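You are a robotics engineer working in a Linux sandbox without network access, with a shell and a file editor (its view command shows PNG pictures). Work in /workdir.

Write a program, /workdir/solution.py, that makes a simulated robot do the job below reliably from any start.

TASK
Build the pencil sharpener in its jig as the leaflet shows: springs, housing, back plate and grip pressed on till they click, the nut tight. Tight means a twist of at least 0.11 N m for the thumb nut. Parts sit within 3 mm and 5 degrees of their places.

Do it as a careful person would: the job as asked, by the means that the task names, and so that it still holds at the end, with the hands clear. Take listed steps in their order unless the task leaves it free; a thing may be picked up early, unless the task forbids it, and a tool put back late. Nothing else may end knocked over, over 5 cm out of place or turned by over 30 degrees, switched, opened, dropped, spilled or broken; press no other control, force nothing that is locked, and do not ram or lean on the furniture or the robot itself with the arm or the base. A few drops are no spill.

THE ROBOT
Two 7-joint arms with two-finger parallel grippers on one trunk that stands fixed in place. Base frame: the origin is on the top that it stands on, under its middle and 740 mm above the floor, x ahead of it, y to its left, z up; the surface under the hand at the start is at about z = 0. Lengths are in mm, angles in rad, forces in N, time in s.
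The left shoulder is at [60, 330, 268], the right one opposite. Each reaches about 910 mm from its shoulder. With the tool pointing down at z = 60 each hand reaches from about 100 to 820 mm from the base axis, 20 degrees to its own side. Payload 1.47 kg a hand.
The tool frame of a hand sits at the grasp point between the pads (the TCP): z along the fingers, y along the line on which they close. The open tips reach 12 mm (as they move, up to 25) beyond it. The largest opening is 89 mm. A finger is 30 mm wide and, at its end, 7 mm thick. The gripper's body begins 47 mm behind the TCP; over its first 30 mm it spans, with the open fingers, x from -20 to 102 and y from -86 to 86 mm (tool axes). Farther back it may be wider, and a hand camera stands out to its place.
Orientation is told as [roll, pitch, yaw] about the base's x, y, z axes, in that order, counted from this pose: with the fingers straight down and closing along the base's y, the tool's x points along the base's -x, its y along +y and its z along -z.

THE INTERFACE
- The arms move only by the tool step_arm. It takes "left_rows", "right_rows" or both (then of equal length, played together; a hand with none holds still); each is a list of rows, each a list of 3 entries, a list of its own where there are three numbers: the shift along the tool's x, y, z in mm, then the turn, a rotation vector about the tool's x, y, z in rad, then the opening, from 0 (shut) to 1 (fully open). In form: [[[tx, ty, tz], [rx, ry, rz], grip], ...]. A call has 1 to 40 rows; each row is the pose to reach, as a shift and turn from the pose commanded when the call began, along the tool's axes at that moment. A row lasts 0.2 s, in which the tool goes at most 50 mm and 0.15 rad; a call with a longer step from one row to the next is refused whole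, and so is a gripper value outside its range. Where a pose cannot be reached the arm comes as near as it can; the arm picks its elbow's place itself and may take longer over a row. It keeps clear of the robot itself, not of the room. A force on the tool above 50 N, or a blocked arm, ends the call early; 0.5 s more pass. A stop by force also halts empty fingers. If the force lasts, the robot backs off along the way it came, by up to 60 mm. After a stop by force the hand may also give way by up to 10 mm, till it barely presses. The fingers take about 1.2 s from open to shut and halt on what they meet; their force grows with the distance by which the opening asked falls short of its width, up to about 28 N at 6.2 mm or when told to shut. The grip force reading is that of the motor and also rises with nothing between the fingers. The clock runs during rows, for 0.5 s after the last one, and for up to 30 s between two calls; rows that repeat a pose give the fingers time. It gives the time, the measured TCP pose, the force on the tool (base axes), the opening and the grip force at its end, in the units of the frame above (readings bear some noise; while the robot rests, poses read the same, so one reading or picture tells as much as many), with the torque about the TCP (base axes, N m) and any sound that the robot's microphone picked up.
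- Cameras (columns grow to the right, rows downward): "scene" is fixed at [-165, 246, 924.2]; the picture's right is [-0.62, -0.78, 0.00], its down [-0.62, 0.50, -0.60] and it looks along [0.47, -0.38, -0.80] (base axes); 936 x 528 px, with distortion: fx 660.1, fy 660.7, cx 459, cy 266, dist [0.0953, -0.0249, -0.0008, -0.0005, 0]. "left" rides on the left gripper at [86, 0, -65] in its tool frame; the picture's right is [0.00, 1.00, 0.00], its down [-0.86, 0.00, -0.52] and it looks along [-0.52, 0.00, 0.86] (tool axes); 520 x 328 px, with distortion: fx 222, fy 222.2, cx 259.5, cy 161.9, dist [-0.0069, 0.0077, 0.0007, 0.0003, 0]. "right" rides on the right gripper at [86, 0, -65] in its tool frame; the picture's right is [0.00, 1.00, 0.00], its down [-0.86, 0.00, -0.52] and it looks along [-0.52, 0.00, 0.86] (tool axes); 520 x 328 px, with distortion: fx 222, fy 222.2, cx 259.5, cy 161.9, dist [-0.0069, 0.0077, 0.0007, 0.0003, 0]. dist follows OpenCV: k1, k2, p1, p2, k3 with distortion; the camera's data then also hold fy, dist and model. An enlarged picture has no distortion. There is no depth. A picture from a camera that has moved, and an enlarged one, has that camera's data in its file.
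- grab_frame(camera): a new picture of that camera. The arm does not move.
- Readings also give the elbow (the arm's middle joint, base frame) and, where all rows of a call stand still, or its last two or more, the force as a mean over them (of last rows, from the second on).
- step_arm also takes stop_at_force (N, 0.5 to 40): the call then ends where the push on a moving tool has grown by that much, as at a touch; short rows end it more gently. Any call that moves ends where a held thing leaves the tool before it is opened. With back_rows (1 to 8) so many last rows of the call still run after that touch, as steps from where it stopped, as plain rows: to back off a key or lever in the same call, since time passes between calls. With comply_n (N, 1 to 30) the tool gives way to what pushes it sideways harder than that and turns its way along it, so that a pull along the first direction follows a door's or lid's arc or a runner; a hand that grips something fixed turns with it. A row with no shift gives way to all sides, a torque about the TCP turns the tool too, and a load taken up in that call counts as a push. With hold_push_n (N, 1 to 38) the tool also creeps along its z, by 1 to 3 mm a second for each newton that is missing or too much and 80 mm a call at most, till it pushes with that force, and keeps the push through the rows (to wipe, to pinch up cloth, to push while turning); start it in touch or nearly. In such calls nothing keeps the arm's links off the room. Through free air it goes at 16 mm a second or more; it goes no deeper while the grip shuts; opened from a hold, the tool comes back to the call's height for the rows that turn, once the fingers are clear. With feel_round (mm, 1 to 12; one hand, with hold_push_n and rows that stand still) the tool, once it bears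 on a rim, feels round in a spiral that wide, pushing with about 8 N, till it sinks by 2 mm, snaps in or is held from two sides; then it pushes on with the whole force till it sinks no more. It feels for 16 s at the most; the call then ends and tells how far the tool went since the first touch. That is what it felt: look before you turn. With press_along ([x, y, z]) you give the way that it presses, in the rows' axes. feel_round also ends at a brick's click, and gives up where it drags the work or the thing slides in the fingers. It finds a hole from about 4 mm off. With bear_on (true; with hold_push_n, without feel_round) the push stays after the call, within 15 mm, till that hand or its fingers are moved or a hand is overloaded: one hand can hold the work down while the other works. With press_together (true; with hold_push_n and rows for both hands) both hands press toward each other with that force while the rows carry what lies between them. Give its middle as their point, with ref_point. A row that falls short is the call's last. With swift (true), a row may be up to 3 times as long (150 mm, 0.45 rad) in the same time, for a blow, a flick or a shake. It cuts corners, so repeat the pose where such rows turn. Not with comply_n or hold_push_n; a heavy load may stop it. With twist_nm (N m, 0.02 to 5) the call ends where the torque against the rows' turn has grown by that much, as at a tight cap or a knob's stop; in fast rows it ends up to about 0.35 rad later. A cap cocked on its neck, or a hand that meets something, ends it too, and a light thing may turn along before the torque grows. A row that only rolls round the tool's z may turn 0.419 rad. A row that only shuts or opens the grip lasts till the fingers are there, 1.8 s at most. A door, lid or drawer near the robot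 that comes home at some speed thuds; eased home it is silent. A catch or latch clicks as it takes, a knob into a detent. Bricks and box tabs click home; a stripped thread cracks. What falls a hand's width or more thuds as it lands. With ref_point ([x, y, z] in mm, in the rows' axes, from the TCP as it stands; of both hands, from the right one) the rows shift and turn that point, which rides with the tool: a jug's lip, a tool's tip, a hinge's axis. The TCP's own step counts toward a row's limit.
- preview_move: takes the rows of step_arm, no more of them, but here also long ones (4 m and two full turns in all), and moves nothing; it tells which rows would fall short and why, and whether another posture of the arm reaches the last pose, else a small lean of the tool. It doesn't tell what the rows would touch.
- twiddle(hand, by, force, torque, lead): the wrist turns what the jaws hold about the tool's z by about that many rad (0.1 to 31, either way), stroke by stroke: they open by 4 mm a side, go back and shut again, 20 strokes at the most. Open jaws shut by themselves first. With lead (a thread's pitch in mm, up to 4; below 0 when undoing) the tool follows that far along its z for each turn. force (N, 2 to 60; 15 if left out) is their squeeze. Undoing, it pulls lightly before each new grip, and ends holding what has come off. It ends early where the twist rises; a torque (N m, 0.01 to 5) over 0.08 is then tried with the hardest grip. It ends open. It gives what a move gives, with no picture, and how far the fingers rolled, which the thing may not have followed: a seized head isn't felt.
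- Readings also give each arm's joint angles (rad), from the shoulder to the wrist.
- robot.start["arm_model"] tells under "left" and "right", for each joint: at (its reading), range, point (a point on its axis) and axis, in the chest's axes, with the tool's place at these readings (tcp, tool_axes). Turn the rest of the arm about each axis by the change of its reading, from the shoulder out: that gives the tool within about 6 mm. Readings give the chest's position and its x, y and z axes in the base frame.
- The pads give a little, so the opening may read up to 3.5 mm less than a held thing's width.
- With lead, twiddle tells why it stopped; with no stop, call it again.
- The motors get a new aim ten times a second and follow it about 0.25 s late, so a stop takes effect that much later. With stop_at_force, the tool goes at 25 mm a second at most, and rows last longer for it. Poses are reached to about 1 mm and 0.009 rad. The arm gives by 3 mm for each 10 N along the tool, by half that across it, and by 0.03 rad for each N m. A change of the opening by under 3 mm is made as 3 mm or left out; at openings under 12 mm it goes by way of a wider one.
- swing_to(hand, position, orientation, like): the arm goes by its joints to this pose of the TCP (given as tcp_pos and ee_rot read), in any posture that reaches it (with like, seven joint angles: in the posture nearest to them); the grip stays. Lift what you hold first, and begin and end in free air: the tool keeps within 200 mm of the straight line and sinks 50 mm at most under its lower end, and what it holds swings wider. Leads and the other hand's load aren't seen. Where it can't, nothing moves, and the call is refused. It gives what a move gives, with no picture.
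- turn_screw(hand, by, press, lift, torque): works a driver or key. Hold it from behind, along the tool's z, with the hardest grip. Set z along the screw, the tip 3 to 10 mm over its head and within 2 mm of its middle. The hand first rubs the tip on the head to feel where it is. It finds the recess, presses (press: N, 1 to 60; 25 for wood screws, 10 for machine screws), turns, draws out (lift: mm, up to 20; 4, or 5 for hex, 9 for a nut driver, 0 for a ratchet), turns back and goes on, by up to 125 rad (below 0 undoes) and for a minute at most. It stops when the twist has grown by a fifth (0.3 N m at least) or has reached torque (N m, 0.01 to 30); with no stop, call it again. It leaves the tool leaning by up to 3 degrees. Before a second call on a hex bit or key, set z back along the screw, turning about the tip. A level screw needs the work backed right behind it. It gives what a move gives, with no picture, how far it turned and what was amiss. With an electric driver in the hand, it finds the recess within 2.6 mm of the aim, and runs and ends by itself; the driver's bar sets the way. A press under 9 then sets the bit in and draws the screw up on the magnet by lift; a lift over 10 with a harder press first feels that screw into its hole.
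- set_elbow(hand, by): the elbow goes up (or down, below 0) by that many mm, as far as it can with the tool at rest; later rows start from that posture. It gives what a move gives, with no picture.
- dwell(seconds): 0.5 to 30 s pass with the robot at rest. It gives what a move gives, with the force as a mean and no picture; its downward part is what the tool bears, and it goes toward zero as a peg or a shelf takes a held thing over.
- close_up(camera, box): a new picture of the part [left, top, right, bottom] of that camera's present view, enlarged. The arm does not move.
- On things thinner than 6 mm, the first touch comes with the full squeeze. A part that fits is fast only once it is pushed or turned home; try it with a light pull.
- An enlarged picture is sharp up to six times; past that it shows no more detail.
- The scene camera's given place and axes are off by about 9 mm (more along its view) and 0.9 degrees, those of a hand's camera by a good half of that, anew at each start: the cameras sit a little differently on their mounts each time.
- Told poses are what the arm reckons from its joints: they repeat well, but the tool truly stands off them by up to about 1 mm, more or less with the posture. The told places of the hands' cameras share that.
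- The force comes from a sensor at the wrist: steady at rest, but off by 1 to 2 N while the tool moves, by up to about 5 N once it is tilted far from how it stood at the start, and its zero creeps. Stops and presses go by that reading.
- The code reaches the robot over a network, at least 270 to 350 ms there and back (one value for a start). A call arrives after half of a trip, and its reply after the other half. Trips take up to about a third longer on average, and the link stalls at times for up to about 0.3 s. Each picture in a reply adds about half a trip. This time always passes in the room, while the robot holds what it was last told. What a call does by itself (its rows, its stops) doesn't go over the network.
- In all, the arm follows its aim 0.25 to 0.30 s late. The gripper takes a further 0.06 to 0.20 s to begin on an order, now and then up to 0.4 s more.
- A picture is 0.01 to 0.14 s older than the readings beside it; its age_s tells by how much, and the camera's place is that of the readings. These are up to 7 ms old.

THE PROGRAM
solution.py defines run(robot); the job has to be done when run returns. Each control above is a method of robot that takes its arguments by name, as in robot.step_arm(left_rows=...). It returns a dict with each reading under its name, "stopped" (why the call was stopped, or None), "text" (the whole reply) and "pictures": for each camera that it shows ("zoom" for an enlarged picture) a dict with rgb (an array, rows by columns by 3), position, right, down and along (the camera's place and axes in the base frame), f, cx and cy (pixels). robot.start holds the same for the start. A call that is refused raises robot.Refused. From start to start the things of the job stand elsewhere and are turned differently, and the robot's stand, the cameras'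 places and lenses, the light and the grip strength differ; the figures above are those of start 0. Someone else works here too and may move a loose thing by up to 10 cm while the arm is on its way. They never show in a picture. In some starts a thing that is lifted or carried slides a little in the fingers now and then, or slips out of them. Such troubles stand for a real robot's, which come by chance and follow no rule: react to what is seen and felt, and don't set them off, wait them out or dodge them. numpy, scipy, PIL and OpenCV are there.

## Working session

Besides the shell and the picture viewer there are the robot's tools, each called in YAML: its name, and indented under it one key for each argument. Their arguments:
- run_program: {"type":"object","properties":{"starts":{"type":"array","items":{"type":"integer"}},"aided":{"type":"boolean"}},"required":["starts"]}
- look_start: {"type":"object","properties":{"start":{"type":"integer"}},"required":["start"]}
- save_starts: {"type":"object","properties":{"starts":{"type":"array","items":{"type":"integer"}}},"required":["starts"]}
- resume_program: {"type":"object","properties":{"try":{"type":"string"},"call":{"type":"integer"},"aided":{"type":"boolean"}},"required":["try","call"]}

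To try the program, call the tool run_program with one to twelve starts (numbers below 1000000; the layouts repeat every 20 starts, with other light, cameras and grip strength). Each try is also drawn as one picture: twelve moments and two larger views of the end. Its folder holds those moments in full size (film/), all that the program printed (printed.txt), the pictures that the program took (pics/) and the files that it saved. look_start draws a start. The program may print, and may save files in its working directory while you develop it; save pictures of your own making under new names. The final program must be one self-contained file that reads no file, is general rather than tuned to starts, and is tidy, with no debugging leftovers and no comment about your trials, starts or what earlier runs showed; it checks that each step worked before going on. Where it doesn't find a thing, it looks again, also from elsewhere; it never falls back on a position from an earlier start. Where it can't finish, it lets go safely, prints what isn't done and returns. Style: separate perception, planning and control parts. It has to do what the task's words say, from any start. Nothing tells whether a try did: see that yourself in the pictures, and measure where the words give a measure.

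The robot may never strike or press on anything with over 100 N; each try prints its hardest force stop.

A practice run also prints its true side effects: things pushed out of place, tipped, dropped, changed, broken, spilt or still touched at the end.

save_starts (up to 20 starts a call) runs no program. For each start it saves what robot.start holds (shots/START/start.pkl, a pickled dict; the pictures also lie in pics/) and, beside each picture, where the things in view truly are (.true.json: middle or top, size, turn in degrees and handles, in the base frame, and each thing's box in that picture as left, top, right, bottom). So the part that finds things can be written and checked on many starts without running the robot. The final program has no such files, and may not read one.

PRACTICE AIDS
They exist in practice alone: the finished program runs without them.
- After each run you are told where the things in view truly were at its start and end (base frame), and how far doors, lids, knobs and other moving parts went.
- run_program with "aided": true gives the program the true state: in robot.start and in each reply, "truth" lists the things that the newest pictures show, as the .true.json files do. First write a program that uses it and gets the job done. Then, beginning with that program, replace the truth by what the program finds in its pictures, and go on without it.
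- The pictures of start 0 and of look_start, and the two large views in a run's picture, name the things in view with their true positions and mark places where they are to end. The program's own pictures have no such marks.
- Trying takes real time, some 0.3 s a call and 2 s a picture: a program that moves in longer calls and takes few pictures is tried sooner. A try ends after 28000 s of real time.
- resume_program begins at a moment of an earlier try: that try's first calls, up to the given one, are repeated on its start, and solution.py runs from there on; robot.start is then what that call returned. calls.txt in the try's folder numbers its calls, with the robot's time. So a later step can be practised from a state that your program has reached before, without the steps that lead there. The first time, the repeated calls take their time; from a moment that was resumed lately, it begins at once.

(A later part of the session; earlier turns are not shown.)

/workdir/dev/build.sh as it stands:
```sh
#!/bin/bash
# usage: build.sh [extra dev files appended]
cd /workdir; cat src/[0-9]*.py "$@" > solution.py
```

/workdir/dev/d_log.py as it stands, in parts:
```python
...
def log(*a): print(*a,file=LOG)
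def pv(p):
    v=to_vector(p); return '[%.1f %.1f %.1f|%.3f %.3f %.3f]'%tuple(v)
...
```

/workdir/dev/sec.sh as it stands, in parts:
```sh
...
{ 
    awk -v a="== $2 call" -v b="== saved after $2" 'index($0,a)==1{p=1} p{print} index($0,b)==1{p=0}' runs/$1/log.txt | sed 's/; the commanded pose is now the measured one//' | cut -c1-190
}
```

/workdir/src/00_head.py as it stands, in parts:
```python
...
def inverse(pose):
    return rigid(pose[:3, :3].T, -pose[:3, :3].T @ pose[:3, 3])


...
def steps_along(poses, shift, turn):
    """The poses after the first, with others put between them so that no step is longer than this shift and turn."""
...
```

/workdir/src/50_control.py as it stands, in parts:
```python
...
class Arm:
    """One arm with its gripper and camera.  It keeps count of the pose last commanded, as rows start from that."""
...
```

run_program:
  starts: [137,138,139,140,141,142,144,145,146,147,172,203]
  aided: true

```text
start 137: the program ran to its end; ended at 1337 s after 742 calls; force stops 0; side effects: none; picture: runs/049_start137/film.png
truly, at the start (base frame, mm): chuck middle [221.0, 2.0, 23.0], turned -105.0 degrees; front plate middle [291.0, 199.0, 29.0], turned -75.0 degrees; bush middle [174.0, -197.0, 7.0], turned -102.0 degrees; spindle middle [313.0, -257.0, 44.0], turned -86.0 degrees; fluted roller middle [317.0, -308.0, 26.0], turned -86.0 degrees; ring gear middle [209.0, -356.0, 4.0], turned -34.0 degrees; clear drawer middle [139.0, 50.0, 27.0], turned -115.0 degrees; collar middle [228.0, -292.0, 4.0], turned -85.0 degrees; crank middle [113.0, -412.0, 12.0], turned -87.0 degrees; feed spring middle [320.0, -353.0, 27.0], turned -86.0 degrees; feed spring middle [323.0, -398.0, 27.0], turned -86.0 degrees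; housing middle [120.0, 167.0, 26.0], turned -69.0 degrees; back plate middle [337.0, 26.0, 6.0], turned -7.0 degrees; thumb nut middle [198.0, -522.0, 7.0], turned -111.0 degrees; crank grip middle [176.0, -456.0, 13.0], turned -81.0 degrees; leaflet middle [545.0, -204.0, 133.0], turned -107.0 degrees
truly, at the end (base frame, mm): chuck middle [305.0, -120.0, 33.0], turned -90.0 degrees; front plate middle [271.0, -120.0, 52.0], turned -90.0 degrees; spindle middle [293.0, -120.0, 77.0], turned 178.0 degrees; fluted roller middle [286.0, -120.0, 64.0], turned -88.0 degrees; collar middle [296.0, -120.0, 95.0], turned -69.0 degrees; crank middle [274.0, -121.0, 111.0], turned 179.0 degrees; feed spring middle [313.0, -104.0, 46.0], turned -123.0 degrees; housing middle [271.0, -120.0, 57.0], turned -90.0 degrees; back plate middle [271.0, -120.0, 86.0], turned -91.0 degrees; thumb nut middle [295.0, -121.0, 115.0], turned 178.0 degrees; crank grip middle [249.0, -120.0, 119.0], turned -36.0 degrees; leaflet middle [545.0, -204.0, 133.0], turned -107.0 degrees; pegged block middle [317.0, -323.0, 12.0], turned -86.0 degrees
The sharpener is built.

start 138: the program ran to its end; ended at 1468 s after 845 calls; force stops 0; side effects: none; picture: runs/049_start138/film.png
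truly, at the start (base frame, mm): chuck middle [117.0, -83.0, 23.0], turned -83.0 degrees; front plate middle [169.0, 103.0, 29.0], turned -83.0 degrees; spindle middle [269.0, -304.0, 44.0], turned -85.0 degrees; fluted roller middle [274.0, -355.0, 26.0], turned -85.0 degrees; ring gear middle [166.0, -389.0, 4.0], turned -96.0 degrees; clear drawer middle [113.0, -5.0, 27.0], turned -75.0 degrees; collar middle [151.0, -329.0, 4.0], turned -110.0 degrees; crank middle [175.0, -493.0, 12.0], turned -74.0 degrees; feed spring middle [278.0, -400.0, 27.0], turned -85.0 degrees; feed spring middle [282.0, -445.0, 27.0], turned -85.0 degrees; housing middle [156.0, 220.0, 26.0], turned -117.0 degrees; back plate middle [261.0, -33.0, 6.0], turned -8.0 degrees; thumb nut middle [186.0, -567.0, 7.0], turned -111.0 degrees; crank grip middle [369.0, -539.0, 13.0], turned -86.0 degrees; leaflet middle [462.0, -237.0, 133.0], turned -101.0 degrees; pegged block middle [275.0, -370.0, 12.0], turned -85.0 degrees
truly, at the end (base frame, mm): chuck middle [254.0, -170.0, 33.0], turned -91.0 degrees; front plate middle [220.0, -170.0, 52.0], turned -91.0 degrees; spindle middle [243.0, -171.0, 77.0], turned -179.0 degrees; fluted roller middle [236.0, -171.0, 64.0], turned -69.0 degrees; collar middle [246.0, -171.0, 95.0], turned 96.0 degrees; crank middle [224.0, -171.0, 111.0], turned 180.0 degrees; feed spring middle [263.0, -154.0, 46.0], turned -80.0 degrees; housing middle [220.0, -170.0, 57.0], turned -91.0 degrees; back plate middle [220.0, -170.0, 86.0], turned -91.0 degrees; thumb nut middle [245.0, -171.0, 115.0], turned 160.0 degrees; crank grip middle [199.0, -171.0, 119.0], turned -51.0 degrees; leaflet middle [462.0, -237.0, 133.0], turned -101.0 degrees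; pegged block middle [275.0, -370.0, 12.0], turned -85.0 degrees
Setback in 'fit the bush': the fingers met something beside the bush.
Setback in 'fit the housing': the housing isn't where it was.
Setback in 'fit the crank': the part slipped out of the fingers.
The sharpener is built.

start 139: the program ran to its end; ended at 1320 s after 761 calls; force stops 0; side effects: none; picture: runs/049_start139/film.png
truly, at the start (base frame, mm): chuck middle [209.0, -3.0, 23.0], turned -89.0 degrees; front plate middle [226.0, 152.0, 29.0], turned -86.0 degrees; bush middle [264.0, -261.0, 7.0], turned -94.0 degrees; spindle middle [416.0, -287.0, 44.0], turned -108.0 degrees; fluted roller middle [400.0, -336.0, 26.0], turned -108.0 degrees; ring gear middle [292.0, -378.0, 4.0], turned -48.0 degrees; clear drawer middle [161.0, 74.0, 27.0], turned -79.0 degrees; collar middle [135.0, -237.0, 4.0], turned -102.0 degrees; crank middle [159.0, -326.0, 12.0], turned -73.0 degrees; feed spring middle [387.0, -379.0, 27.0], turned -108.0 degrees; feed spring middle [373.0, -421.0, 27.0], turned -108.0 degrees; housing middle [314.0, 252.0, 26.0], turned -84.0 degrees; back plate middle [344.0, 21.0, 6.0], turned 21.0 degrees; leaflet middle [510.0, -20.0, 133.0], turned -90.0 degrees; pegged block middle [396.0, -350.0, 12.0], turned -108.0 degrees
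truly, at the end (base frame, mm): chuck middle [304.0, -120.0, 33.0], turned -90.0 degrees; front plate middle [270.0, -120.0, 52.0], turned -90.0 degrees; spindle middle [293.0, -120.0, 77.0], turned -179.0 degrees; fluted roller middle [286.0, -120.0, 64.0], turned -103.0 degrees; collar middle [296.0, -120.0, 95.0], turned 125.0 degrees; crank middle [274.0, -120.0, 112.0], turned 180.0 degrees; housing middle [270.0, -120.0, 57.0], turned -90.0 degrees; back plate middle [270.0, -120.0, 86.0], turned -91.0 degrees; thumb nut middle [295.0, -120.0, 115.0], turned 178.0 degrees; crank grip middle [249.0, -120.0, 120.0], turned -89.0 degrees; leaflet middle [510.0, -20.0, 133.0], turned -90.0 degrees; pegged block middle [396.0, -350.0, 12.0], turned -108.0 degrees
Setback in 'fit the back plate': the part slipped out of the fingers.
The sharpener is built.

start 140: the program ran to its end; ended at 1247 s after 706 calls; force stops 0; side effects: none; picture: runs/049_start140/film.png
truly, at the start (base frame, mm): chuck middle [200.0, -7.0, 23.0], turned -58.0 degrees; front plate middle [379.0, 164.0, 29.0], turned -106.0 degrees; bush middle [273.0, -282.0, 7.0], turned -95.0 degrees; spindle middle [336.0, -254.0, 44.0], turned -87.0 degrees; fluted roller middle [338.0, -306.0, 26.0], turned -87.0 degrees; ring gear middle [260.0, -343.0, 4.0], turned -83.0 degrees; clear drawer middle [203.0, 78.0, 27.0], turned -80.0 degrees; collar middle [144.0, -174.0, 4.0], turned -107.0 degrees; crank middle [219.0, -442.0, 12.0], turned -128.0 degrees; feed spring middle [341.0, -351.0, 27.0], turned -87.0 degrees; feed spring middle [343.0, -396.0, 27.0], turned -87.0 degrees; housing middle [225.0, 265.0, 26.0], turned -102.0 degrees; back plate middle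 [314.0, 9.0, 6.0], turned -16.0 degrees; thumb nut middle [127.0, -483.0, 7.0], turned -94.0 degrees; crank grip middle [378.0, -509.0, 13.0], turned -99.0 degrees; leaflet middle [540.0, -252.0, 133.0], turned -76.0 degrees
truly, at the end (base frame, mm): chuck middle [304.0, -120.0, 33.0], turned -90.0 degrees; front plate middle [270.0, -120.0, 52.0], turned -91.0 degrees; collar middle [296.0, -120.0, 95.0], turned 161.0 degrees; crank middle [274.0, -121.0, 112.0], turned -180.0 degrees; housing middle [270.0, -120.0, 57.0], turned -91.0 degrees; back plate middle [270.0, -120.0, 86.0], turned -91.0 degrees; thumb nut middle [295.0, -120.0, 115.0], turned 174.0 degrees; crank grip middle [249.0, -121.0, 120.0], turned -70.0 degrees; leaflet middle [540.0, -252.0, 133.0], turned -76.0 degrees; pegged block middle [339.0, -321.0, 12.0], turned -87.0 degrees
Setback in 'fit the front plate': the front plate isn't where it was.
Setback in 'fit the ring gear': the fingers met something beside the ring gear.
The sharpener is built.

start 141: the program ran to its end; ended at 1332 s after 752 calls; force stops 0; side effects: none; picture: runs/049_start141/film.png
truly, at the start (base frame, mm): chuck middle [134.0, -44.0, 23.0], turned -127.0 degrees; front plate middle [280.0, 174.0, 29.0], turned -70.0 degrees; bush middle [162.0, -162.0, 7.0], turned -114.0 degrees; spindle middle [386.0, -283.0, 44.0], turned -98.0 degrees; fluted roller middle [379.0, -334.0, 26.0], turned -98.0 degrees; ring gear middle [131.0, -224.0, 4.0], turned -78.0 degrees; clear drawer middle [129.0, 44.0, 27.0], turned -103.0 degrees; collar middle [215.0, -284.0, 4.0], turned -74.0 degrees; crank middle [256.0, -438.0, 12.0], turned -128.0 degrees; feed spring middle [373.0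, -378.0, 27.0], turned -98.0 degrees; feed spring middle [367.0, -423.0, 27.0], turned -98.0 degrees; housing middle [325.0, 273.0, 26.0], turned -81.0 degrees; back plate middle [305.0, 37.0, 6.0], turned -14.0 degrees; thumb nut middle [181.0, -415.0, 7.0], turned -99.0 degrees; crank grip middle [290.0, -355.0, 13.0], turned -85.0 degrees; leaflet middle [586.0, -147.0, 133.0], turned -81.0 degrees
truly, at the end (base frame, mm): chuck middle [305.0, -120.0, 33.0], turned -90.0 degrees; front plate middle [271.0, -120.0, 52.0], turned -90.0 degrees; spindle middle [293.0, -120.0, 77.0], turned -179.0 degrees; fluted roller middle [287.0, -121.0, 64.0], turned -82.0 degrees; collar middle [296.0, -120.0, 95.0], turned -91.0 degrees; crank middle [274.0, -121.0, 111.0], turned -180.0 degrees; feed spring middle [313.0, -104.0, 46.0], turned -135.0 degrees; feed spring middle [279.0, -136.0, 46.0], turned -122.0 degrees; housing middle [271.0, -120.0, 57.0], turned -91.0 degrees; back plate middle [271.0, -120.0, 86.0], turned -91.0 degrees; thumb nut middle [295.0, -120.0, 115.0], turned 156.0 degrees; crank grip middle [249.0, -121.0, 119.0], turned -78.0 degrees; leaflet middle [586.0, -147.0, 133.0], turned -81.0 degrees; pegged block middle [377.0, -348.0, 12.0], turned -98.0 degrees
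Setback in 'fit the collar': the fingers met something beside the collar.
The sharpener is built.

start 142: the program ran to its end; ended at 1479 s after 844 calls; force stops 0; side effects: none; picture: runs/049_start142/film.png
truly, at the start (base frame, mm): chuck middle [138.0, -131.0, 23.0], turned -71.0 degrees; front plate middle [144.0, 110.0, 29.0], turned -92.0 degrees; bush middle [138.0, -225.0, 7.0], turned -92.0 degrees; spindle middle [317.0, -342.0, 44.0], turned -83.0 degrees; fluted roller middle [323.0, -393.0, 26.0], turned -83.0 degrees; ring gear middle [216.0, -411.0, 4.0], turned -48.0 degrees; clear drawer middle [125.0, -54.0, 27.0], turned -68.0 degrees; collar middle [232.0, -295.0, 4.0], turned -122.0 degrees; crank middle [134.0, -427.0, 12.0], turned -70.0 degrees; feed spring middle [329.0, -437.0, 27.0], turned -83.0 degrees; feed spring middle [334.0, -482.0, 27.0], turned -83.0 degrees; housing middle [348.0, 213.0, 26.0], turned -78.0 degrees; back plate middle [313.0, -18.0, 6.0], turned 1.0 degrees; thumb nut middle [223.0, -570.0, 7.0], turned -74.0 degrees; crank grip middle [260.0, -486.0, 13.0], turned -81.0 degrees; leaflet middle [521.0, -139.0, 133.0], turned -89.0 degrees
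truly, at the end (base frame, mm): chuck middle [305.0, -170.0, 33.0], turned -90.0 degrees; front plate middle [271.0, -170.0, 52.0], turned -90.0 degrees; spindle middle [293.0, -170.0, 77.0], turned -179.0 degrees; collar middle [296.0, -170.0, 95.0], turned 160.0 degrees; crank middle [274.0, -170.0, 111.0], turned 179.0 degrees; housing middle [271.0, -170.0, 57.0], turned -91.0 degrees; back plate middle [271.0, -170.0, 86.0], turned -91.0 degrees; thumb nut middle [295.0, -170.0, 115.0], turned -164.0 degrees; crank grip middle [249.0, -170.0, 119.0], turned -45.0 degrees; leaflet middle [521.0, -139.0, 133.0], turned -89.0 degrees; pegged block middle [324.0, -408.0, 12.0], turned -83.0 degrees
Setback in 'fit the ring gear': the ring gear has slid in the fingers.
Setback in 'fit the ring gear': the ring gear isn't where it was.
Setback in 'fit the collar': the collar isn't where it was.
The sharpener is built.

start 144: the program ran to its end; ended at 1309 s after 729 calls; force stops 0; side effects: none; picture: runs/049_start144/film.png
truly, at the start (base frame, mm): chuck middle [101.0, -163.0, 23.0], turned -92.0 degrees; front plate middle [133.0, 114.0, 29.0], turned -102.0 degrees; bush middle [175.0, -228.0, 7.0], turned -80.0 degrees; spindle middle [404.0, -233.0, 44.0], turned -99.0 degrees; fluted roller middle [396.0, -284.0, 26.0], turned -99.0 degrees; ring gear middle [291.0, -324.0, 4.0], turned -40.0 degrees; clear drawer middle [126.0, -38.0, 27.0], turned -98.0 degrees; collar middle [188.0, -330.0, 4.0], turned -91.0 degrees; feed spring middle [389.0, -328.0, 27.0], turned -99.0 degrees; feed spring middle [382.0, -373.0, 27.0], turned -99.0 degrees; housing middle [319.0, 247.0, 26.0], turned -76.0 degrees; back plate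 middle [351.0, 15.0, 6.0], turned -24.0 degrees; thumb nut middle [340.0, -441.0, 7.0], turned -126.0 degrees; leaflet middle [549.0, -62.0, 133.0], turned -89.0 degrees; pegged block middle [393.0, -299.0, 12.0], turned -99.0 degrees
truly, at the end (base frame, mm): chuck middle [305.0, -170.0, 33.0], turned -90.0 degrees; front plate middle [271.0, -170.0, 52.0], turned -90.0 degrees; spindle middle [293.0, -171.0, 77.0], turned 180.0 degrees; fluted roller middle [286.0, -171.0, 64.0], turned -117.0 degrees; collar middle [296.0, -171.0, 95.0], turned -93.0 degrees; crank middle [274.0, -171.0, 112.0], turned 180.0 degrees; feed spring middle [313.0, -154.0, 46.0], turned -150.0 degrees; feed spring middle [280.0, -186.0, 46.0], turned -137.0 degrees; housing middle [271.0, -170.0, 57.0], turned -91.0 degrees; back plate middle [271.0, -170.0, 86.0], turned -91.0 degrees; thumb nut middle [295.0, -171.0, 115.0], turned 111.0 degrees; crank grip middle [249.0, -171.0, 120.0], turned -64.0 degrees; pegged block middle [393.0, -299.0, 12.0], turned -99.0 degrees; leaflet middle [549.0, -62.0, 133.0], turned -89.0 degrees
The sharpener is built.

start 145: the program ran to its end; ended at 1315 s after 760 calls; force stops 0; side effects: none; picture: runs/049_start145/film.png
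truly, at the start (base frame, mm): chuck middle [170.0, -14.0, 23.0], turned -75.0 degrees; front plate middle [241.0, 166.0, 29.0], turned -81.0 degrees; bush middle [110.0, -104.0, 7.0], turned -68.0 degrees; spindle middle [319.0, -236.0, 44.0], turned -87.0 degrees; fluted roller middle [322.0, -287.0, 26.0], turned -87.0 degrees; ring gear middle [139.0, -233.0, 4.0], turned -63.0 degrees; clear drawer middle [130.0, 78.0, 27.0], turned -120.0 degrees; collar middle [219.0, -269.0, 4.0], turned -74.0 degrees; feed spring middle [324.0, -332.0, 27.0], turned -87.0 degrees; feed spring middle [326.0, -377.0, 27.0], turned -87.0 degrees; housing middle [295.0, 292.0, 26.0], turned -114.0 degrees; back plate middle [308.0, 32.0, 6.0], turned 14.0 degrees; leaflet middle [520.0, -140.0, 133.0], turned -100.0 degrees; pegged block middle [322.0, -302.0, 12.0], turned -87.0 degrees
truly, at the end (base frame, mm): chuck middle [304.0, -120.0, 33.0], turned -90.0 degrees; front plate middle [271.0, -120.0, 52.0], turned -90.0 degrees; spindle middle [293.0, -120.0, 77.0], turned 178.0 degrees; collar middle [296.0, -120.0, 95.0], turned -55.0 degrees; crank middle [274.0, -120.0, 112.0], turned 180.0 degrees; housing middle [271.0, -120.0, 57.0], turned -90.0 degrees; back plate middle [271.0, -120.0, 86.0], turned -90.0 degrees; thumb nut middle [295.0, -120.0, 115.0], turned 175.0 degrees; crank grip middle [250.0, -120.0, 120.0], turned -71.0 degrees; leaflet middle [520.0, -140.0, 133.0], turned -100.0 degrees; pegged block middle [322.0, -302.0, 12.0], turned -87.0 degrees
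The sharpener is built.

start 146: the program ran to its end; ended at 1394 s after 807 calls; force stops 0; side effects: none; picture: runs/049_start146/film.png
truly, at the start (base frame, mm): chuck middle [113.0, -67.0, 23.0], turned -101.0 degrees; front plate middle [203.0, 130.0, 29.0], turned -94.0 degrees; bush middle [122.0, -236.0, 7.0], turned -108.0 degrees; spindle middle [288.0, -339.0, 44.0], turned -80.0 degrees; fluted roller middle [297.0, -390.0, 26.0], turned -80.0 degrees; ring gear middle [161.0, -436.0, 4.0], turned -80.0 degrees; clear drawer middle [114.0, 17.0, 27.0], turned -106.0 degrees; collar middle [214.0, -322.0, 4.0], turned -88.0 degrees; crank middle [72.0, -426.0, 12.0], turned -117.0 degrees; feed spring middle [305.0, -434.0, 27.0], turned -80.0 degrees; feed spring middle [313.0, -479.0, 27.0], turned -80.0 degrees; housing middle [233.0, 226.0, 26.0], turned -70.0 degrees; back plate middle [278.0, 4.0, 6.0], turned -16.0 degrees; thumb nut middle [326.0, -542.0, 7.0], turned -56.0 degrees; crank grip middle [381.0, -509.0, 13.0], turned -101.0 degrees; leaflet middle [499.0, -226.0, 133.0], turned -77.0 degrees
truly, at the end (base frame, mm): chuck middle [254.0, -170.0, 33.0], turned -90.0 degrees; front plate middle [220.0, -170.0, 52.0], turned -90.0 degrees; spindle middle [243.0, -170.0, 77.0], turned 180.0 degrees; fluted roller middle [236.0, -170.0, 64.0], turned -74.0 degrees; collar middle [246.0, -170.0, 95.0], turned -46.0 degrees; crank middle [224.0, -170.0, 112.0], turned -179.0 degrees; housing middle [220.0, -170.0, 57.0], turned -90.0 degrees; back plate middle [220.0, -170.0, 86.0], turned -90.0 degrees; thumb nut middle [245.0, -170.0, 115.0], turned -135.0 degrees; crank grip middle [199.0, -171.0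, 120.0], turned -71.0 degrees; leaflet middle [499.0, -226.0, 133.0], turned -77.0 degrees; pegged block middle [300.0, -405.0, 12.0], turned -80.0 degrees
Setback in 'fit the chuck': the part slipped out of the fingers.
Setback in 'fit the collar': the collar isn't where it was.
The sharpener is built.

start 147: the program ran to its end; ended at 1649 s after 903 calls; force stops 0; side effects: none; picture: runs/049_start147/film.png
truly, at the start (base frame, mm): chuck middle [137.0, 16.0, 23.0], turned -72.0 degrees; front plate middle [135.0, 215.0, 29.0], turned -78.0 degrees; bush middle [284.0, -141.0, 7.0], turned -81.0 degrees; spindle middle [403.0, -212.0, 44.0], turned -113.0 degrees; fluted roller middle [383.0, -260.0, 26.0], turned -113.0 degrees; ring gear middle [71.0, -223.0, 4.0], turned -74.0 degrees; clear drawer middle [67.0, 123.0, 27.0], turned -119.0 degrees; collar middle [222.0, -189.0, 4.0], turned -129.0 degrees; crank middle [250.0, -253.0, 12.0], turned -117.0 degrees; feed spring middle [366.0, -301.0, 27.0], turned -113.0 degrees; feed spring middle [348.0, -343.0, 27.0], turned -113.0 degrees; housing middle [331.0, 302.0, 26.0], turned -78.0 degrees; back plate middle [293.0, 131.0, 6.0], turned 1.0 degrees; pegged block middle [377.0, -273.0, 12.0], turned -113.0 degrees; leaflet middle [558.0, 30.0, 133.0], turned -90.0 degrees
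truly, at the end (base frame, mm): chuck middle [255.0, -70.0, 33.0], turned -90.0 degrees; front plate middle [221.0, -70.0, 52.0], turned -91.0 degrees; bush middle [247.0, -71.0, 38.0], turned -90.0 degrees; spindle middle [243.0, -71.0, 77.0], turned 180.0 degrees; fluted roller middle [236.0, -71.0, 64.0], turned -114.0 degrees; collar middle [246.0, -71.0, 95.0], turned -163.0 degrees; crank middle [224.0, -71.0, 111.0], turned 179.0 degrees; feed spring middle [263.0, -53.0, 46.0], turned -159.0 degrees; feed spring middle [229.0, -86.0, 46.0], turned -155.0 degrees; housing middle [221.0, -70.0, 57.0], turned -91.0 degrees; back plate middle [221.0, -70.0, 86.0], turned -91.0 degrees; thumb nut middle [245.0, -71.0, 115.0], turned -91.0 degrees; crank grip middle [199.0, -71.0, 119.0], turned -103.0 degrees; leaflet middle [558.0, 30.0, 133.0], turned -90.0 degrees; pegged block middle [377.0, -273.0, 12.0], turned -112.0 degrees
Setback in 'fit the bush': the bush isn't where it was.
Setback in 'fit the thumb nut': the part slipped out of the fingers.
Setback in 'fit the thumb nut': the thumb nut has slid in the fingers.
The sharpener is built.

start 172: the program ran to its end; ended at 1485 s after 815 calls; force stops 0; side effects: none; picture: runs/049_start172/film.png
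truly, at the start (base frame, mm): chuck middle [95.0, -82.0, 23.0], turned -69.0 degrees; front plate middle [197.0, 123.0, 29.0], turned -73.0 degrees; bush middle [102.0, -201.0, 7.0], turned -123.0 degrees; spindle middle [299.0, -312.0, 44.0], turned -95.0 degrees; fluted roller middle [294.0, -363.0, 26.0], turned -95.0 degrees; ring gear middle [148.0, -403.0, 4.0], turned -55.0 degrees; clear drawer middle [189.0, -55.0, 27.0], turned -88.0 degrees; collar middle [135.0, -285.0, 4.0], turned -92.0 degrees; crank middle [208.0, -493.0, 12.0], turned -87.0 degrees; feed spring middle [290.0, -408.0, 27.0], turned -95.0 degrees; feed spring middle [286.0, -453.0, 27.0], turned -95.0 degrees; housing middle [297.0, 240.0, 26.0], turned -121.0 degrees; back plate middle [320.0, -42.0, 6.0], turned 11.0 degrees; thumb nut middle [73.0, -432.0, 7.0], turned -121.0 degrees; crank grip middle [159.0, -502.0, 13.0], turned -58.0 degrees; leaflet middle [489.0, -76.0, 133.0], turned -95.0 degrees
truly, at the end (base frame, mm): chuck middle [255.0, -170.0, 33.0], turned -90.0 degrees; front plate middle [221.0, -170.0, 52.0], turned -90.0 degrees; collar middle [246.0, -171.0, 95.0], turned 59.0 degrees; crank middle [224.0, -170.0, 111.0], turned 179.0 degrees; housing middle [221.0, -170.0, 57.0], turned -90.0 degrees; back plate middle [221.0, -170.0, 86.0], turned -90.0 degrees; thumb nut middle [245.0, -171.0, 115.0], turned 151.0 degrees; crank grip middle [199.0, -170.0, 119.0], turned 3.0 degrees; leaflet middle [489.0, -76.0, 133.0], turned -95.0 degrees; pegged block middle [292.0, -378.0, 12.0], turned -95.0 degrees
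The sharpener is built.

start 203: the program ran to its end; ended at 285 s after 171 calls; force stops 0; side effects: none; picture: runs/049_start203/film.png
truly, at the start (base frame, mm): chuck middle [252.0, 318.0, 23.0], turned -142.0 degrees; front plate middle [505.0, 284.0, 29.0], turned -137.0 degrees; bush middle [144.0, 262.0, 7.0], turned -142.0 degrees; spindle middle [192.0, -9.0, 44.0], turned -122.0 degrees; fluted roller middle [164.0, -53.0, 26.0], turned -122.0 degrees; ring gear middle [48.0, 163.0, 4.0], turned -94.0 degrees; clear drawer middle [296.0, 243.0, 27.0], turned -98.0 degrees; collar middle [166.0, 62.0, 4.0], turned -124.0 degrees; crank middle [-35.0, 91.0, 12.0], turned -103.0 degrees; feed spring middle [140.0, -91.0, 27.0], turned -122.0 degrees; feed spring middle [116.0, -129.0, 27.0], turned -122.0 degrees; housing middle [520.0, 411.0, 26.0], turned -150.0 degrees; back plate middle [413.0, 197.0, 6.0], turned -11.0 degrees; thumb nut middle [-90.0, -119.0, 7.0], turned -143.0 degrees; crank grip middle [13.0, -145.0, 13.0], turned -169.0 degrees; leaflet middle [535.0, 36.0, 133.0], turned -142.0 degrees
truly, at the end (base frame, mm): chuck middle [272.0, 125.0, 33.0], turned -135.0 degrees; front plate middle [505.0, 284.0, 29.0], turned -137.0 degrees; bush middle [144.0, 262.0, 7.0], turned -142.0 degrees; spindle middle [192.0, -9.0, 44.0], turned -122.0 degrees; fluted roller middle [164.0, -53.0, 26.0], turned -122.0 degrees; ring gear middle [48.0, 163.0, 4.0], turned -94.0 degrees; clear drawer middle [296.0, 243.0, 27.0], turned -98.0 degrees; collar middle [166.0, 62.0, 4.0], turned -124.0 degrees; crank middle [-35.0, 91.0, 12.0], turned -103.0 degrees; feed spring middle [140.0, -91.0, 27.0], turned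 -122.0 degrees; feed spring middle [116.0, -129.0, 27.0], turned -122.0 degrees; housing middle [520.0, 411.0, 26.0], turned -150.0 degrees; back plate middle [413.0, 197.0, 6.0], turned -11.0 degrees; thumb nut middle [-90.0, -119.0, 7.0], turned -143.0 degrees; crank grip middle [13.0, -145.0, 13.0], turned -169.0 degrees; leaflet middle [535.0, 36.0, 133.0], turned -142.0 degrees
Setback in 'fit the front plate': the fingers met something beside the front plate.
Stopped: the front plate is nowhere to be seen
```

```bash
cd /workdir; awk '/== fit the front/,0' runs/049_start203/log.txt | cut -c1-230 | head -50; grep -n "seek\|survey" runs/049_start203/log.txt | head -30 | cut -c1-150; for s in 138 140 141; do grep -B6 "met something" runs/049_start$s/log.txt | cut -c1-200; done
```

```text
== fit the front plate call 103 t 169.2 real 252 cpu 23 pics 45
   approach right FETCH [733.99   0.89 110.25   1.95   0.15] w8 aside8 lean0.15 c1.6 t182.4
  010 locate front plate 0.74 [-1.1 -0.9 -0.0|-0.000 -0.000 -0.002] True truth[ 0.3  0.1 -0.4] yaw -137.0 tilt 0
   SHORT [733.99   0.89 110.25   1.95   0.15] -> [736.3    0.89  55.22   1.96   0.15] at [734.38   0.89  70.5    1.96   0.15] J [ 0.98  1.21 -0.16  0.62  0.01  1.26 -1.92] time_s: 186.4 left_tcp_pos: [319.7, 330.1, 599.7] left_ee_
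!! Setback in 'fit the front plate': the fingers met something beside the front plate. call 111
   seek front plate 0.00 [0. 0.]
   seek_fallen 011 front plate 0.00 at [0.  0.  0.4] tilt 0.00 views 0 truth[531.  284.   -0.4] yaw -137.0 tilt 0
   seek front plate 0.76 [523.03 265.05]
   seek_fallen 012 front plate 0.76 at [523.03 265.05   0.4 ] tilt 0.00 views 6 truth[-0.2 -0.  -0.4] yaw -137.0 tilt 0
   seek front plate 0.76 [523.09 264.03]
   seek_fallen 013 front plate 0.76 at [523.09 264.03   0.4 ] tilt 0.00 views 6 truth[-0.3  1.  -0.4] yaw -137.0 tilt 0
   seek front plate 0.75 [522.56 264.31]
   seek_fallen 014 front plate 0.75 at [522.56 264.31   0.4 ] tilt 0.00 views 6 truth[ 0.3  0.8 -0.4] yaw -137.0 tilt 0
   seek front plate 0.73 [524.1  264.17]
   seek_fallen 015 front plate 0.73 at [524.1  264.17   0.4 ] tilt 0.00 views 6 truth[-1.3  0.9 -0.4] yaw -137.0 tilt 0
   seek front plate 0.76 [523.48 263.98]
   seek_fallen 016 front plate 0.76 at [523.48 263.98   0.4 ] tilt 0.00 views 6 truth[-0.7  1.1 -0.4] yaw -137.0 tilt 0
   seek front plate 0.06 [ -96.46 -380.27]
   seek_fallen 017 front plate 0.06 at [ -96.46 -380.27    0.4 ] tilt 0.00 views 6 truth[619.8 645.8  -0.4] yaw -137.0 tilt 0
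   seek front plate 0.09 [162.12 628.16]
   seek_fallen 018 front plate 0.09 at [162.12 628.16   0.4 ] tilt 0.00 views 6 truth[ 324.5 -325.7   -0.4] yaw -137.0 tilt 0
!! Stopped: the front plate is nowhere to be seen call 171
== end call 171 t 285.0 real 429 cpu 65 pics 88
2:   seek jig 0.10 [232.32 152.94]
3:   seek jig 0.66 [263.31 136.33]
4:   survey missing [] t27.7
8:   seek front plate 0.72 [523.9  264.75]
9:   seek pegged block 0.74 [156.05 -65.32]
10:   seek housing 0.80 [534.44 388.76]
11:   seek back plate 0.73 [418.85 221.96]
12:   seek chuck 0.77 [247.15 325.36]
13:   seek ring gear 0.77 [ 48.88 163.76]
14:   seek drawer 0.45 [296.41 242.26]
15:   seek crank 0.74 [-29.23 111.91]
16:   seek thumb nut 0.78 [ -89.41 -117.92]
17:   seek grip 0.50 [  13.17 -144.82]
18:   seek collar 0.76 [166.33  62.59]
19:   seek bush 0.39 [147.63 252.61]
20:   seek bush 0.39 [147.63 252.61]
21:   seek bush 0.87 [144.3  262.77]
22:   survey missing [] t113.7
45:   seek front plate 0.00 [0. 0.]
46:   seek_fallen 011 front plate 0.00 at [0.  0.  0.4] tilt 0.00 views 0 truth[531.  284.   -0.4] yaw -137.0 tilt 0
47:   seek front plate 0.76 [523.03 265.05]
48:   seek_fallen 012 front plate 0.76 at [523.03 265.05   0.4 ] tilt 0.00 views 6 truth[-0.2 -0.  -0.4] yaw -137.0 tilt 0
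49:   seek front plate 0.76 [523.09 264.03]
50:   seek_fallen 013 front plate 0.76 at [523.09 264.03   0.4 ] tilt 0.00 views 6 truth[-0.3  1.  -0.4] yaw -137.0 tilt 0
51:   seek front plate 0.75 [522.56 264.31]
52:   seek_fallen 014 front plate 0.75 at [522.56 264.31   0.4 ] tilt 0.00 views 6 truth[ 0.3  0.8 -0.4] yaw -137.0 tilt 0
53:   seek front plate 0.73 [524.1  264.17]
54:   seek_fallen 015 front plate 0.73 at [524.1  264.17   0.4 ] tilt 0.00 views 6 truth[-1.3  0.9 -0.4] yaw -137.0 tilt 0
55:   seek front plate 0.76 [523.48 263.98]
56:   seek_fallen 016 front plate 0.76 at [523.48 263.98   0.4 ] tilt 0.00 views 6 truth[-0.7  1.1 -0.4] yaw -137.0 tilt 0
  045 seated spring 2 0.63 [0.1 -0.8 0.1|-0.011 -0.018 -0.000] seat [0.2 -0.3 0.1|-0.011 -0.018 -0.001] True truth[-0.3  1.  -0.1] yaw -107.0 tilt 0
== saved after fit the spring 2 call 214
== fit the bush call 214 t 333.8 real 492 cpu 33 pics 64
   approach right FETCH [119.05   1.25  67.73   0.     0.3 ] w16 aside12 lean0.3 c0.9 t348.1
  046 locate bush 0.82 [-0.6 -0.8 -0.0|-0.000 -0.000 0.000] True truth[-0.4 -0.2 -0.3] yaw -86.0 tilt 0
   SHORT [119.05   1.25  67.73   0.     0.3 ] -> [106.79   1.26  30.95  -0.     0.3 ] at [118.05   1.26  66.4   -0.01   0.3 ] J [ 1.   -0.89  0.4   3.16  0.31  1.16 -0.22] time_s: 349.9 left_tcp_pos: 
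!! Setback in 'fit the bush': the fingers met something beside the bush. call 222
  093 seated roller 0.59 [-0.4 0.2 0.0|0.005 -0.001 0.000] seat [-0.2 -1.4 0.0|0.005 -0.001 0.000] True truth[-0.4  0.7  0. ] yaw -93.0 tilt 0
== saved after fit the roller call 352
== fit the ring gear call 352 t 538.6 real 761 cpu 51 pics 118
   approach right fit [201.1   -0.06  57.02  -1.4   -0.  ] w42 aside0.0 lean0.0 c0.3 t549.3
  094 locate ring gear 0.68 [-0.1 0.7 -0.2|0.000 0.000 0.003] True truth[-0.3  0.5 -0.2] yaw -83.0 tilt 0
   SHORT [201.1   -0.06  57.02  -1.4   -0.  ] -> [200.76  -0.07  25.86  -1.39  -0.  ] at [201.11  -0.06  56.6   -1.4    0.  ] J [-0.3  -0.71  0.39  3.16  0.41  0.69  1.15] time_s: 551.2 left_tcp_pos: 
!! Setback in 'fit the ring gear': the fingers met something beside the ring gear. call 360
  141 seated back plate 0.87 [0.0 -0.7 -0.1|-0.003 0.004 -0.003] seat [-1.0 -0.3 -0.1|-0.003 0.004 0.001] True truth[-0.   0.5  0.4] yaw -90.0 tilt 0
== saved after fit the back plate call 487
== fit the collar call 487 t 766.6 real 1113 cpu 69 pics 146
   approach right FETCH [161.63   0.29  60.23   0.     0.15] w18 aside8 lean0.15 c0.4 t777.8
  142 locate collar 0.66 [0.9 -0.1 -0.1|0.000 -0.000 -0.000] True truth[-0.   0.3 -0.2] yaw -74.0 tilt 0
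   SHORT [161.63   0.29  60.23   0.     0.15] -> [157.59   0.29  28.01   0.     0.15] at [162.01   0.29  56.2    0.     0.15] J [ 0.04 -0.77  0.39  3.16  0.35  0.9  -0.22] time_s: 779.6 left_tcp_pos: 
!! Setback in 'fit the collar': the fingers met something beside the collar. call 495
```

```bash
cd /workdir; for r in 044 045 047 049; do echo $r $(grep -l . runs/${r}_start*/log.txt | wc -l) $(cat runs/${r}_start*/log.txt | grep -c SHORT); done; grep -h SHORT runs/04[579]_start*/log.txt | cut -c1-190; for s in 138 140 141; do grep -A12 "met something" runs/049_start$s/log.txt | cut -c1-170; done; sed -n '355,362p' runs/049_start140/calls.txt | cut -c1-400
```

```text
044 6 0
045 12 0
047 12 2
049 12 4
   SHORT [201.91   1.81  99.07   1.83  -0.  ] -> [260.     1.81 244.68   1.83  -0.  ] at [261.98   1.81 217.     1.82   0.01] J [ 2.06 -0.74 -0.21  2.68 -0.17  1.23 -1.65] time_s: 1407.3 lef
   SHORT [204.37   1.81 109.     1.83  -0.  ] -> [260.     1.81 244.69   1.83  -0.  ] at [261.79   1.83 223.2    1.81   0.01] J [ 1.99 -0.75 -0.13  2.68 -0.11  1.23 -1.71] time_s: 1426.5 lef
   SHORT [119.05   1.25  67.73   0.     0.3 ] -> [106.79   1.26  30.95  -0.     0.3 ] at [118.05   1.26  66.4   -0.01   0.3 ] J [ 1.   -0.89  0.4   3.16  0.31  1.16 -0.22] time_s: 349.9 left
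   SHORT [201.1   -0.06  57.02  -1.4   -0.  ] -> [200.76  -0.07  25.86  -1.39  -0.  ] at [201.11  -0.06  56.6   -1.4    0.  ] J [-0.3  -0.71  0.39  3.16  0.41  0.69  1.15] time_s: 551.2 left
   SHORT [161.63   0.29  60.23   0.     0.15] -> [157.59   0.29  28.01   0.     0.15] at [162.01   0.29  56.2    0.     0.15] J [ 0.04 -0.77  0.39  3.16  0.35  0.9  -0.22] time_s: 779.6 left
   SHORT [733.99   0.89 110.25   1.95   0.15] -> [736.3    0.89  55.22   1.96   0.15] at [734.38   0.89  70.5    1.96   0.15] J [ 0.98  1.21 -0.16  0.62  0.01  1.26 -1.92] time_s: 186.4 left
!! Setback in 'fit the bush': the fingers met something beside the bush. call 222
   seek bush 0.75 [  94.34 -224.9 ]
   seek_fallen 047 bush 0.81 at [  94.13 -225.12   -0.44] tilt 0.00 views 6 truth[-0.1  0.1  0.6] yaw -86.0 tilt 0
   approach right FETCH [117.48   1.27  66.92   0.24   0.3 ] w16 aside12 lean0.3 c1.0 t403.9
  048 locate bush 0.75 [-1.4 -0.5 0.1|-0.000 -0.000 -0.000] True truth[-1.2  1.2  0.5] yaw -86.0 tilt 0
  049 locate bush 0.72 [0.1 0.1 0.1|-0.000 -0.000 -0.000] True truth[-1.   1.1  0.4] yaw -86.0 tilt 0
  050 locate_held bush 0.78 (firm 0.78 loose 0.83) [0.2 0.5 -0.5|0.001 0.014 0.001]  truth[-1.5  1.2  0.2] yaw -86.0 tilt 0
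  051 locate_held bush 0.78 (firm 0.78 loose 0.81) [-0.1 0.5 -0.5|0.000 0.016 0.001]  truth[-1.3  0.9  0.5] yaw -86.0 tilt 0
   grasp w 16.0 now 16.0 F[-0.3  0.1 -0.3]
  052 locate_held bush 0.76 (firm 0.76 loose 0.79) [-0.2 0.5 -0.5|0.001 0.015 0.001]  truth[-1.2  0.9  0.5] yaw -86.0 tilt 0
   # 262 step_arm touch  [153.7, -91.4, 31.1] t 427.4
   set_down [256.04   1.19  66.1    0.32   0.32]
   approach right fit [249.23   1.17  64.11   0.55  -0.  ] w16 aside12.7 lean0.0 c0.1 t437.3
!! Setback in 'fit the ring gear': the fingers met something beside the ring gear. call 360
   seek ring gear 0.77 [ 260.24 -343.54]
   seek_fallen 095 ring gear 0.77 at [ 260.23 -343.5    -0.27] tilt 0.00 views 6 truth[-0.2  0.5  0.3] yaw -83.0 tilt 0
   approach right fit [200.61  -0.07  56.52  -1.39  -0.  ] w42 aside0.0 lean0.0 c1.8 t608.5
  096 locate ring gear 0.69 [0.2 0.3 -0.0|-0.000 -0.000 -0.000] True truth[0.2 0.6 0.3] yaw -83.0 tilt 0
  097 locate ring gear 0.64 [-0.2 -0.1 -0.1|0.000 -0.000 -0.002] True truth[-0.   0.7  0.4] yaw -83.0 tilt 0
  098 locate_held ring gear 0.63 (firm 0.63 loose 0.63) [0.2 0.3 -0.5|0.001 -0.011 0.003]  truth[0.4 0.5 0.6] yaw -83.0 tilt 0
  099 locate_held ring gear 0.58 (firm 0.58 loose 0.59) [0.2 0.2 -0.6|0.002 -0.012 0.002]  truth[0.4 0.2 0.6] yaw -83.0 tilt 0
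   grasp w 41.6 now 41.6 F[-0.2  0.   0. ]
  100 locate_held ring gear 0.57 (firm 0.57 loose 0.57) [0.5 0.2 -0.4|0.002 -0.001 0.002]  truth[-0.4  0.2  0.1] yaw -45.0 tilt 0
  101 locate_held ring gear 0.56 (firm 0.56 loose 0.56) [0.4 0.2 -0.4|0.001 -0.002 -0.001]  truth[-0.5 -0.   1. ] yaw -45.0 tilt 0
  102 locate_jig jig 0.54 [-0.5 0.0 -0.5|0.000 -0.000 -0.001]  
  103 locate_fitted front plate 0.55 [0.2 0.1 0.0|0.000 -0.000 -0.002] seat [0.4 0.4 0.1|0.000 -0.000 0.000]  truth[ 0.  -0.2  0.4] yaw -90.0 tilt 0
!! Setback in 'fit the collar': the fingers met something beside the collar. call 495
   seek collar 0.84 [ 214.52 -284.16]
   seek_fallen 143 collar 0.84 at [ 214.52 -284.16    0.4 ] tilt 0.00 views 6 truth[ 0.5  0.2 -0.3] yaw -74.0 tilt 0
   approach right FETCH [161.98   0.29  60.23   0.26   0.15] w18 aside8 lean0.15 c0.5 t829.8
  144 locate collar 0.68 [0.3 0.3 -0.0|-0.000 0.000 0.000] True truth[ 0.2 -0.2 -0.3] yaw -74.0 tilt 0
  145 locate collar 0.67 [-0.2 -0.7 -0.1|0.000 -0.000 0.000] True truth[ 0.4  0.5 -0.2] yaw -74.0 tilt 0
  146 locate_held collar 0.68 (firm 0.68 loose 0.69) [0.6 0.1 -0.7|0.001 0.022 0.002]  truth[ 0.5  0.6 -0.1] yaw -74.0 tilt 0
  147 locate_held collar 0.67 (firm 0.67 loose 0.70) [-0.4 0.1 -0.5|0.001 -0.004 0.002]  truth[ 0.3 -0.7  0.3] yaw -74.0 tilt 0
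   grasp w 17.2 now 17.2 F[ 0.4 -0.3  0.4]
  148 locate_held collar 0.66 (firm 0.66 loose 0.69) [-0.4 0.1 -0.5|0.001 -0.004 0.002]  truth[ 0.3 -0.7  0.3] yaw -74.0 tilt 0
   # 535 step_arm touch  [284.8, -276.1, 28.0] t 852.6
   set_down [230.9    0.24  63.     0.31   0.15]
   approach right fit [235.54   0.24  58.12   0.    -0.  ] w18 aside0.0 lean0.0 c0.0 t862.7
355 543.6 s step_arm
356 544.0 s preview_move
357 545.3 s step_arm
358 549.3 s step_arm
359 549.7 s close_up
360 551.2 s step_arm
361 552.7 s step_arm
362 555.1 s swing_to
```

```bash
cd /workdir; grep -h SHORT runs/049_start*/log.txt | cut -c150-700; ls runs/049_start140; sed -n '355,364p' runs/049_start140/calls.txt; for s in 138 141 203; do grep -n "" runs/049_start$s/calls.txt | sed -n "$(grep 'met something' runs/049_start$s/log.txt | sed 's/.*call //')p"; done; grep -n "approach" -A1 runs/049_start140/log.txt | head -5 | cut -c1-150
```

```text
.16  0.31  1.16 -0.22] time_s: 349.9 left_tcp_pos: [320.1, 330.1, 599.5] left_ee_rot: [-0.002, 0.0, -3.14] left_ft_force: [-0.8, -0.6, -0.3] left_ft_torque: [0.08, -0.12, 0.01] left_grip_width: 0.0 left_gripper_force: 22.6 left_joint angles: [0.003, -0.264, -0.002, 1.124, -0.002, 2.279, 0.003] left_elbow: [35.0, 330.0, 564.9] right_tcp_pos: [96.4, -217.7, 66.4] right_ee_rot: [0.006, -0.299, -1.892] right_ft_force: [-0.2
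.16  0.41  0.69  1.15] time_s: 551.2 left_tcp_pos: [320.2, 330.0, 599.6] left_ee_rot: [-0.001, -0.001, -3.142] left_ft_force: [0.4, -0.3, 0.5] left_ft_torque: [0.03, 0.07, 0.01] left_grip_width: 0.0 left_gripper_force: 22.7 left_joint angles: [-0.063, -0.26, 0.04, 1.122, 0.012, 2.283, -0.016] left_elbow: [35.1, 325.9, 565.0] right_tcp_pos: [260.7, -343.0, 56.6] right_ee_rot: [-0.002, -0.001, 1.682] right_ft_force: [-0.1
.16  0.35  0.9  -0.22] time_s: 779.6 left_tcp_pos: [320.1, 330.3, 599.5] left_ee_rot: [0.0, -0.004, 3.14] left_ft_force: [-0.5, -1.0, -0.3] left_ft_torque: [0.16, -0.08, 0.02] left_grip_width: 0.0 left_gripper_force: 17.8 left_joint angles: [0.065, -0.258, -0.04, 1.119, -0.014, 2.285, 0.014] left_elbow: [36.0, 333.9, 565.0] right_tcp_pos: [215.3, -284.1, 56.2] right_ee_rot: [0.001, -0.15, -2.852] right_ft_force: [0.7, -
.62  0.01  1.26 -1.92] time_s: 186.4 left_tcp_pos: [319.7, 330.1, 599.7] left_ee_rot: [0.002, 0.002, -3.141] left_ft_force: [-0.3, 0.1, -0.3] left_ft_torque: [-0.03, -0.03, 0.0] left_grip_width: 0.0 left_gripper_force: 22.5 left_joint angles: [-0.009, -0.265, 0.003, 1.127, 0.005, 2.278, -0.002] left_elbow: [34.1, 330.0, 564.9] right_tcp_pos: [522.7, 240.3, 70.5] right_ee_rot: [0.007, -0.152, -0.292] right_ft_force: [0.4
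calls.txt
film
film.png
log.txt
m
pics
printed.txt
solution.py
st_102.7.pkl
st_1095.5.pkl
st_1157.3.pkl
st_1175.9.pkl
st_1227.1.pkl
st_1240.4.pkl
st_1247.1.pkl
st_148.0.pkl
st_246.6.pkl
st_293.8.pkl
st_343.4.pkl
st_393.7.pkl
st_437.8.pkl
st_480.7.pkl
st_496.6.pkl
st_538.6.pkl
st_644.1.pkl
st_66.6.pkl
st_704.3.pkl
st_762.7.pkl
st_808.8.pkl
st_861.0.pkl
st_942.0.pkl
355 543.6 s step_arm
356 544.0 s preview_move
357 545.3 s step_arm
358 549.3 s step_arm
359 549.7 s close_up
360 551.2 s step_arm
361 552.7 s step_arm
362 555.1 s swing_to
363 557.0 s step_arm
364 557.3 s preview_move
222:222 349.9 s step_arm
495:495 779.6 s step_arm
111:111 186.4 s step_arm
25:   approach right fit [336.22   1.19  94.53  -0.62  -0.  ] w46 aside0.0 lean0.0 c0.2 t113.5
26-  001 locate chuck 0.59 [0.1 -0.4 -0.2|0.000 -0.000 -0.010] True truth[-0.9 -0.2 -0.2] yaw -58.0 tilt 0
--
41:   approach right fit [589.9    0.99 104.57  -1.27  -0.  ] w58 aside0.0 lean0.0 c0.3 t156.2
42-  010 locate front plate 0.01 [-0.6 -0.5 -0.0|-0.000 -0.000 -0.010] False truth[-81.1 -54.5  -0.4] yaw -108.0 tilt 0
```

```bash
cd /workdir; sed -n 90,140p dev/d_log.py | cut -c1-260; grep -n "s.reading\['text'\]\[:400\]" dev/d_log.py | cut -c1-50; diff -r old/src_047 src | grep -c .
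```

```text
def print(*a,**k):
    if 'file' not in k: log('!!',*a,'call',G['r'].n); _print(str(*a)[:140])
    else: _print(*a,**k)
def run(robot):
    os.makedirs('m',exist_ok=True); t=robot.start['time_s']; S=None; G['aided']='truth' in robot.start
    if t>0:
        for f in sorted(glob.glob('/workdir/runs/*/st_%.1f.pkl'%t)):
            C=pickle.load(open(f,'rb'))
            if np.allclose(C['arms']['right']['aim'][:3,3],robot.start['right_tcp_pos'],atol=4): S=C
    r=G['r']=Count(robot,S['n'] if S else 0,S['start'] if S else robot.start); job=Job(r)
    if S:
        wload(job.world,S['W']); job.planner.choose_parking(job.builder); job.todo=job.todo[-S['left']:]
        for a in(job.builder,job.helper):
            a.__dict__.update(S['arms'][a.side])
            if a.side==S['arm']: job.arm=a
    if 'hook' in globals(): hook(job)
    try:
        job.run(); print('The sharpener is built.')
    except Stuck as reason:
        job.let_go(); print(f'Stopped: {reason}')
    except TimeoutError: log('!! capped')
    except Exception:
        log(traceback.format_exc()); raise
    log('== end call',r.n,'t',r.t,'real',round(time.time()-T0),'cpu',round(time.process_time()),'pics',r.pics)
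73:    if r=='the arm fell short': log('   SHORT',
82
```

```bash
cd /workdir; cat > dev/x_short.py <<'E'

def hook(job):
    f0=Arm.follow
    def follow(s,poses,*a,**k):
        a0=s.aim; r=f0(s,poses,*a,**k)
        if r=='the arm fell short':
            log('TEXT',s.reading['text']); log('KEYS',list(s.reading)); log('ROWS',[pv(inverse(a0)@p) for p in steps_along([a0,*poses],45,.14)],k)
            r2=f0(s,poses[-1:],*a,**k); log('AGAIN',r2,s.reading['text']); raise TimeoutError
        return r
    Arm.follow=follow
CAP=120
E
dev/build.sh dev/d_log.py dev/x_short.py; grep -n "saved after fit the chuck" runs/049_start203/log.txt
```

```text
39:== saved after fit the chuck call 103
```

resume_program:
  try: "049_start203"
  call: 103
  aided: true

```text
start 203: the program ran to its end; ended at 190 s after 11 calls; force stops 0; side effects: cs front is still touched; picture: runs/050_start203/film.png
truly, at the start (base frame, mm): chuck middle [252.0, 318.0, 23.0], turned -142.0 degrees; front plate middle [505.0, 284.0, 29.0], turned -137.0 degrees; bush middle [144.0, 262.0, 7.0], turned -142.0 degrees; spindle middle [192.0, -9.0, 44.0], turned -122.0 degrees; fluted roller middle [164.0, -53.0, 26.0], turned -122.0 degrees; ring gear middle [48.0, 163.0, 4.0], turned -94.0 degrees; clear drawer middle [296.0, 243.0, 27.0], turned -98.0 degrees; collar middle [166.0, 62.0, 4.0], turned -124.0 degrees; crank middle [-35.0, 91.0, 12.0], turned -103.0 degrees; feed spring middle [140.0, -91.0, 27.0], turned -122.0 degrees; feed spring middle [116.0, -129.0, 27.0], turned -122.0 degrees; housing middle [520.0, 411.0, 26.0], turned -150.0 degrees; back plate middle [413.0, 197.0, 6.0], turned -11.0 degrees; thumb nut middle [-90.0, -119.0, 7.0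], turned -143.0 degrees; crank grip middle [13.0, -145.0, 13.0], turned -169.0 degrees; leaflet middle [535.0, 36.0, 133.0], turned -142.0 degrees
truly, at the end (base frame, mm): chuck middle [272.0, 125.0, 33.0], turned -135.0 degrees; front plate middle [505.0, 283.0, 29.0], turned -137.0 degrees; bush middle [144.0, 262.0, 7.0], turned -142.0 degrees; spindle middle [192.0, -9.0, 44.0], turned -122.0 degrees; fluted roller middle [164.0, -53.0, 26.0], turned -122.0 degrees; ring gear middle [48.0, 163.0, 4.0], turned -94.0 degrees; clear drawer middle [296.0, 243.0, 27.0], turned -98.0 degrees; collar middle [166.0, 62.0, 4.0], turned -124.0 degrees; crank middle [-35.0, 91.0, 12.0], turned -103.0 degrees; feed spring middle [140.0, -91.0, 27.0], turned -122.0 degrees; feed spring middle [116.0, -129.0, 27.0], turned -122.0 degrees; housing middle [520.0, 411.0, 26.0], turned -150.0 degrees; back plate middle [413.0, 197.0, 6.0], turned -11.0 degrees; thumb nut middle [-90.0, -119.0, 7.0], turned -143.0 degrees; crank grip middle [13.0, -145.0, 13.0], turned -169.0 degrees; leaflet middle [535.0, 36.0, 133.0], turned -142.0 degrees
```

```bash
cd /workdir; cat runs/050_start203/log.txt | cut -c1-1800 | head -70
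```

```text
== fit the front plate call 103 t 169.2 real 106 cpu 0 pics 0
   approach right FETCH [733.99   0.89 110.25   1.95   0.15] w8 aside8 lean0.15 c1.6 t182.4
  001 locate front plate 0.76 [-1.0 -1.1 -0.2|-0.000 -0.000 -0.002] True truth[ 0.4  0.3 -0.2] yaw -137.0 tilt 0
  002 locate front plate 0.77 [0.2 0.1 -0.2|-0.000 0.000 0.001] True truth[ 0.2  0.3 -0.1] yaw -137.0 tilt 0
  003 locate_held front plate 0.77 (firm 0.77 loose 0.77) [0.7 0.4 -14.8|-0.011 0.003 -0.013]  truth[-0.1  0.3 -0.1] yaw -137.0 tilt 0
!! capped
== end call 115 t 188.9 real 121 cpu 2 pics 3
```

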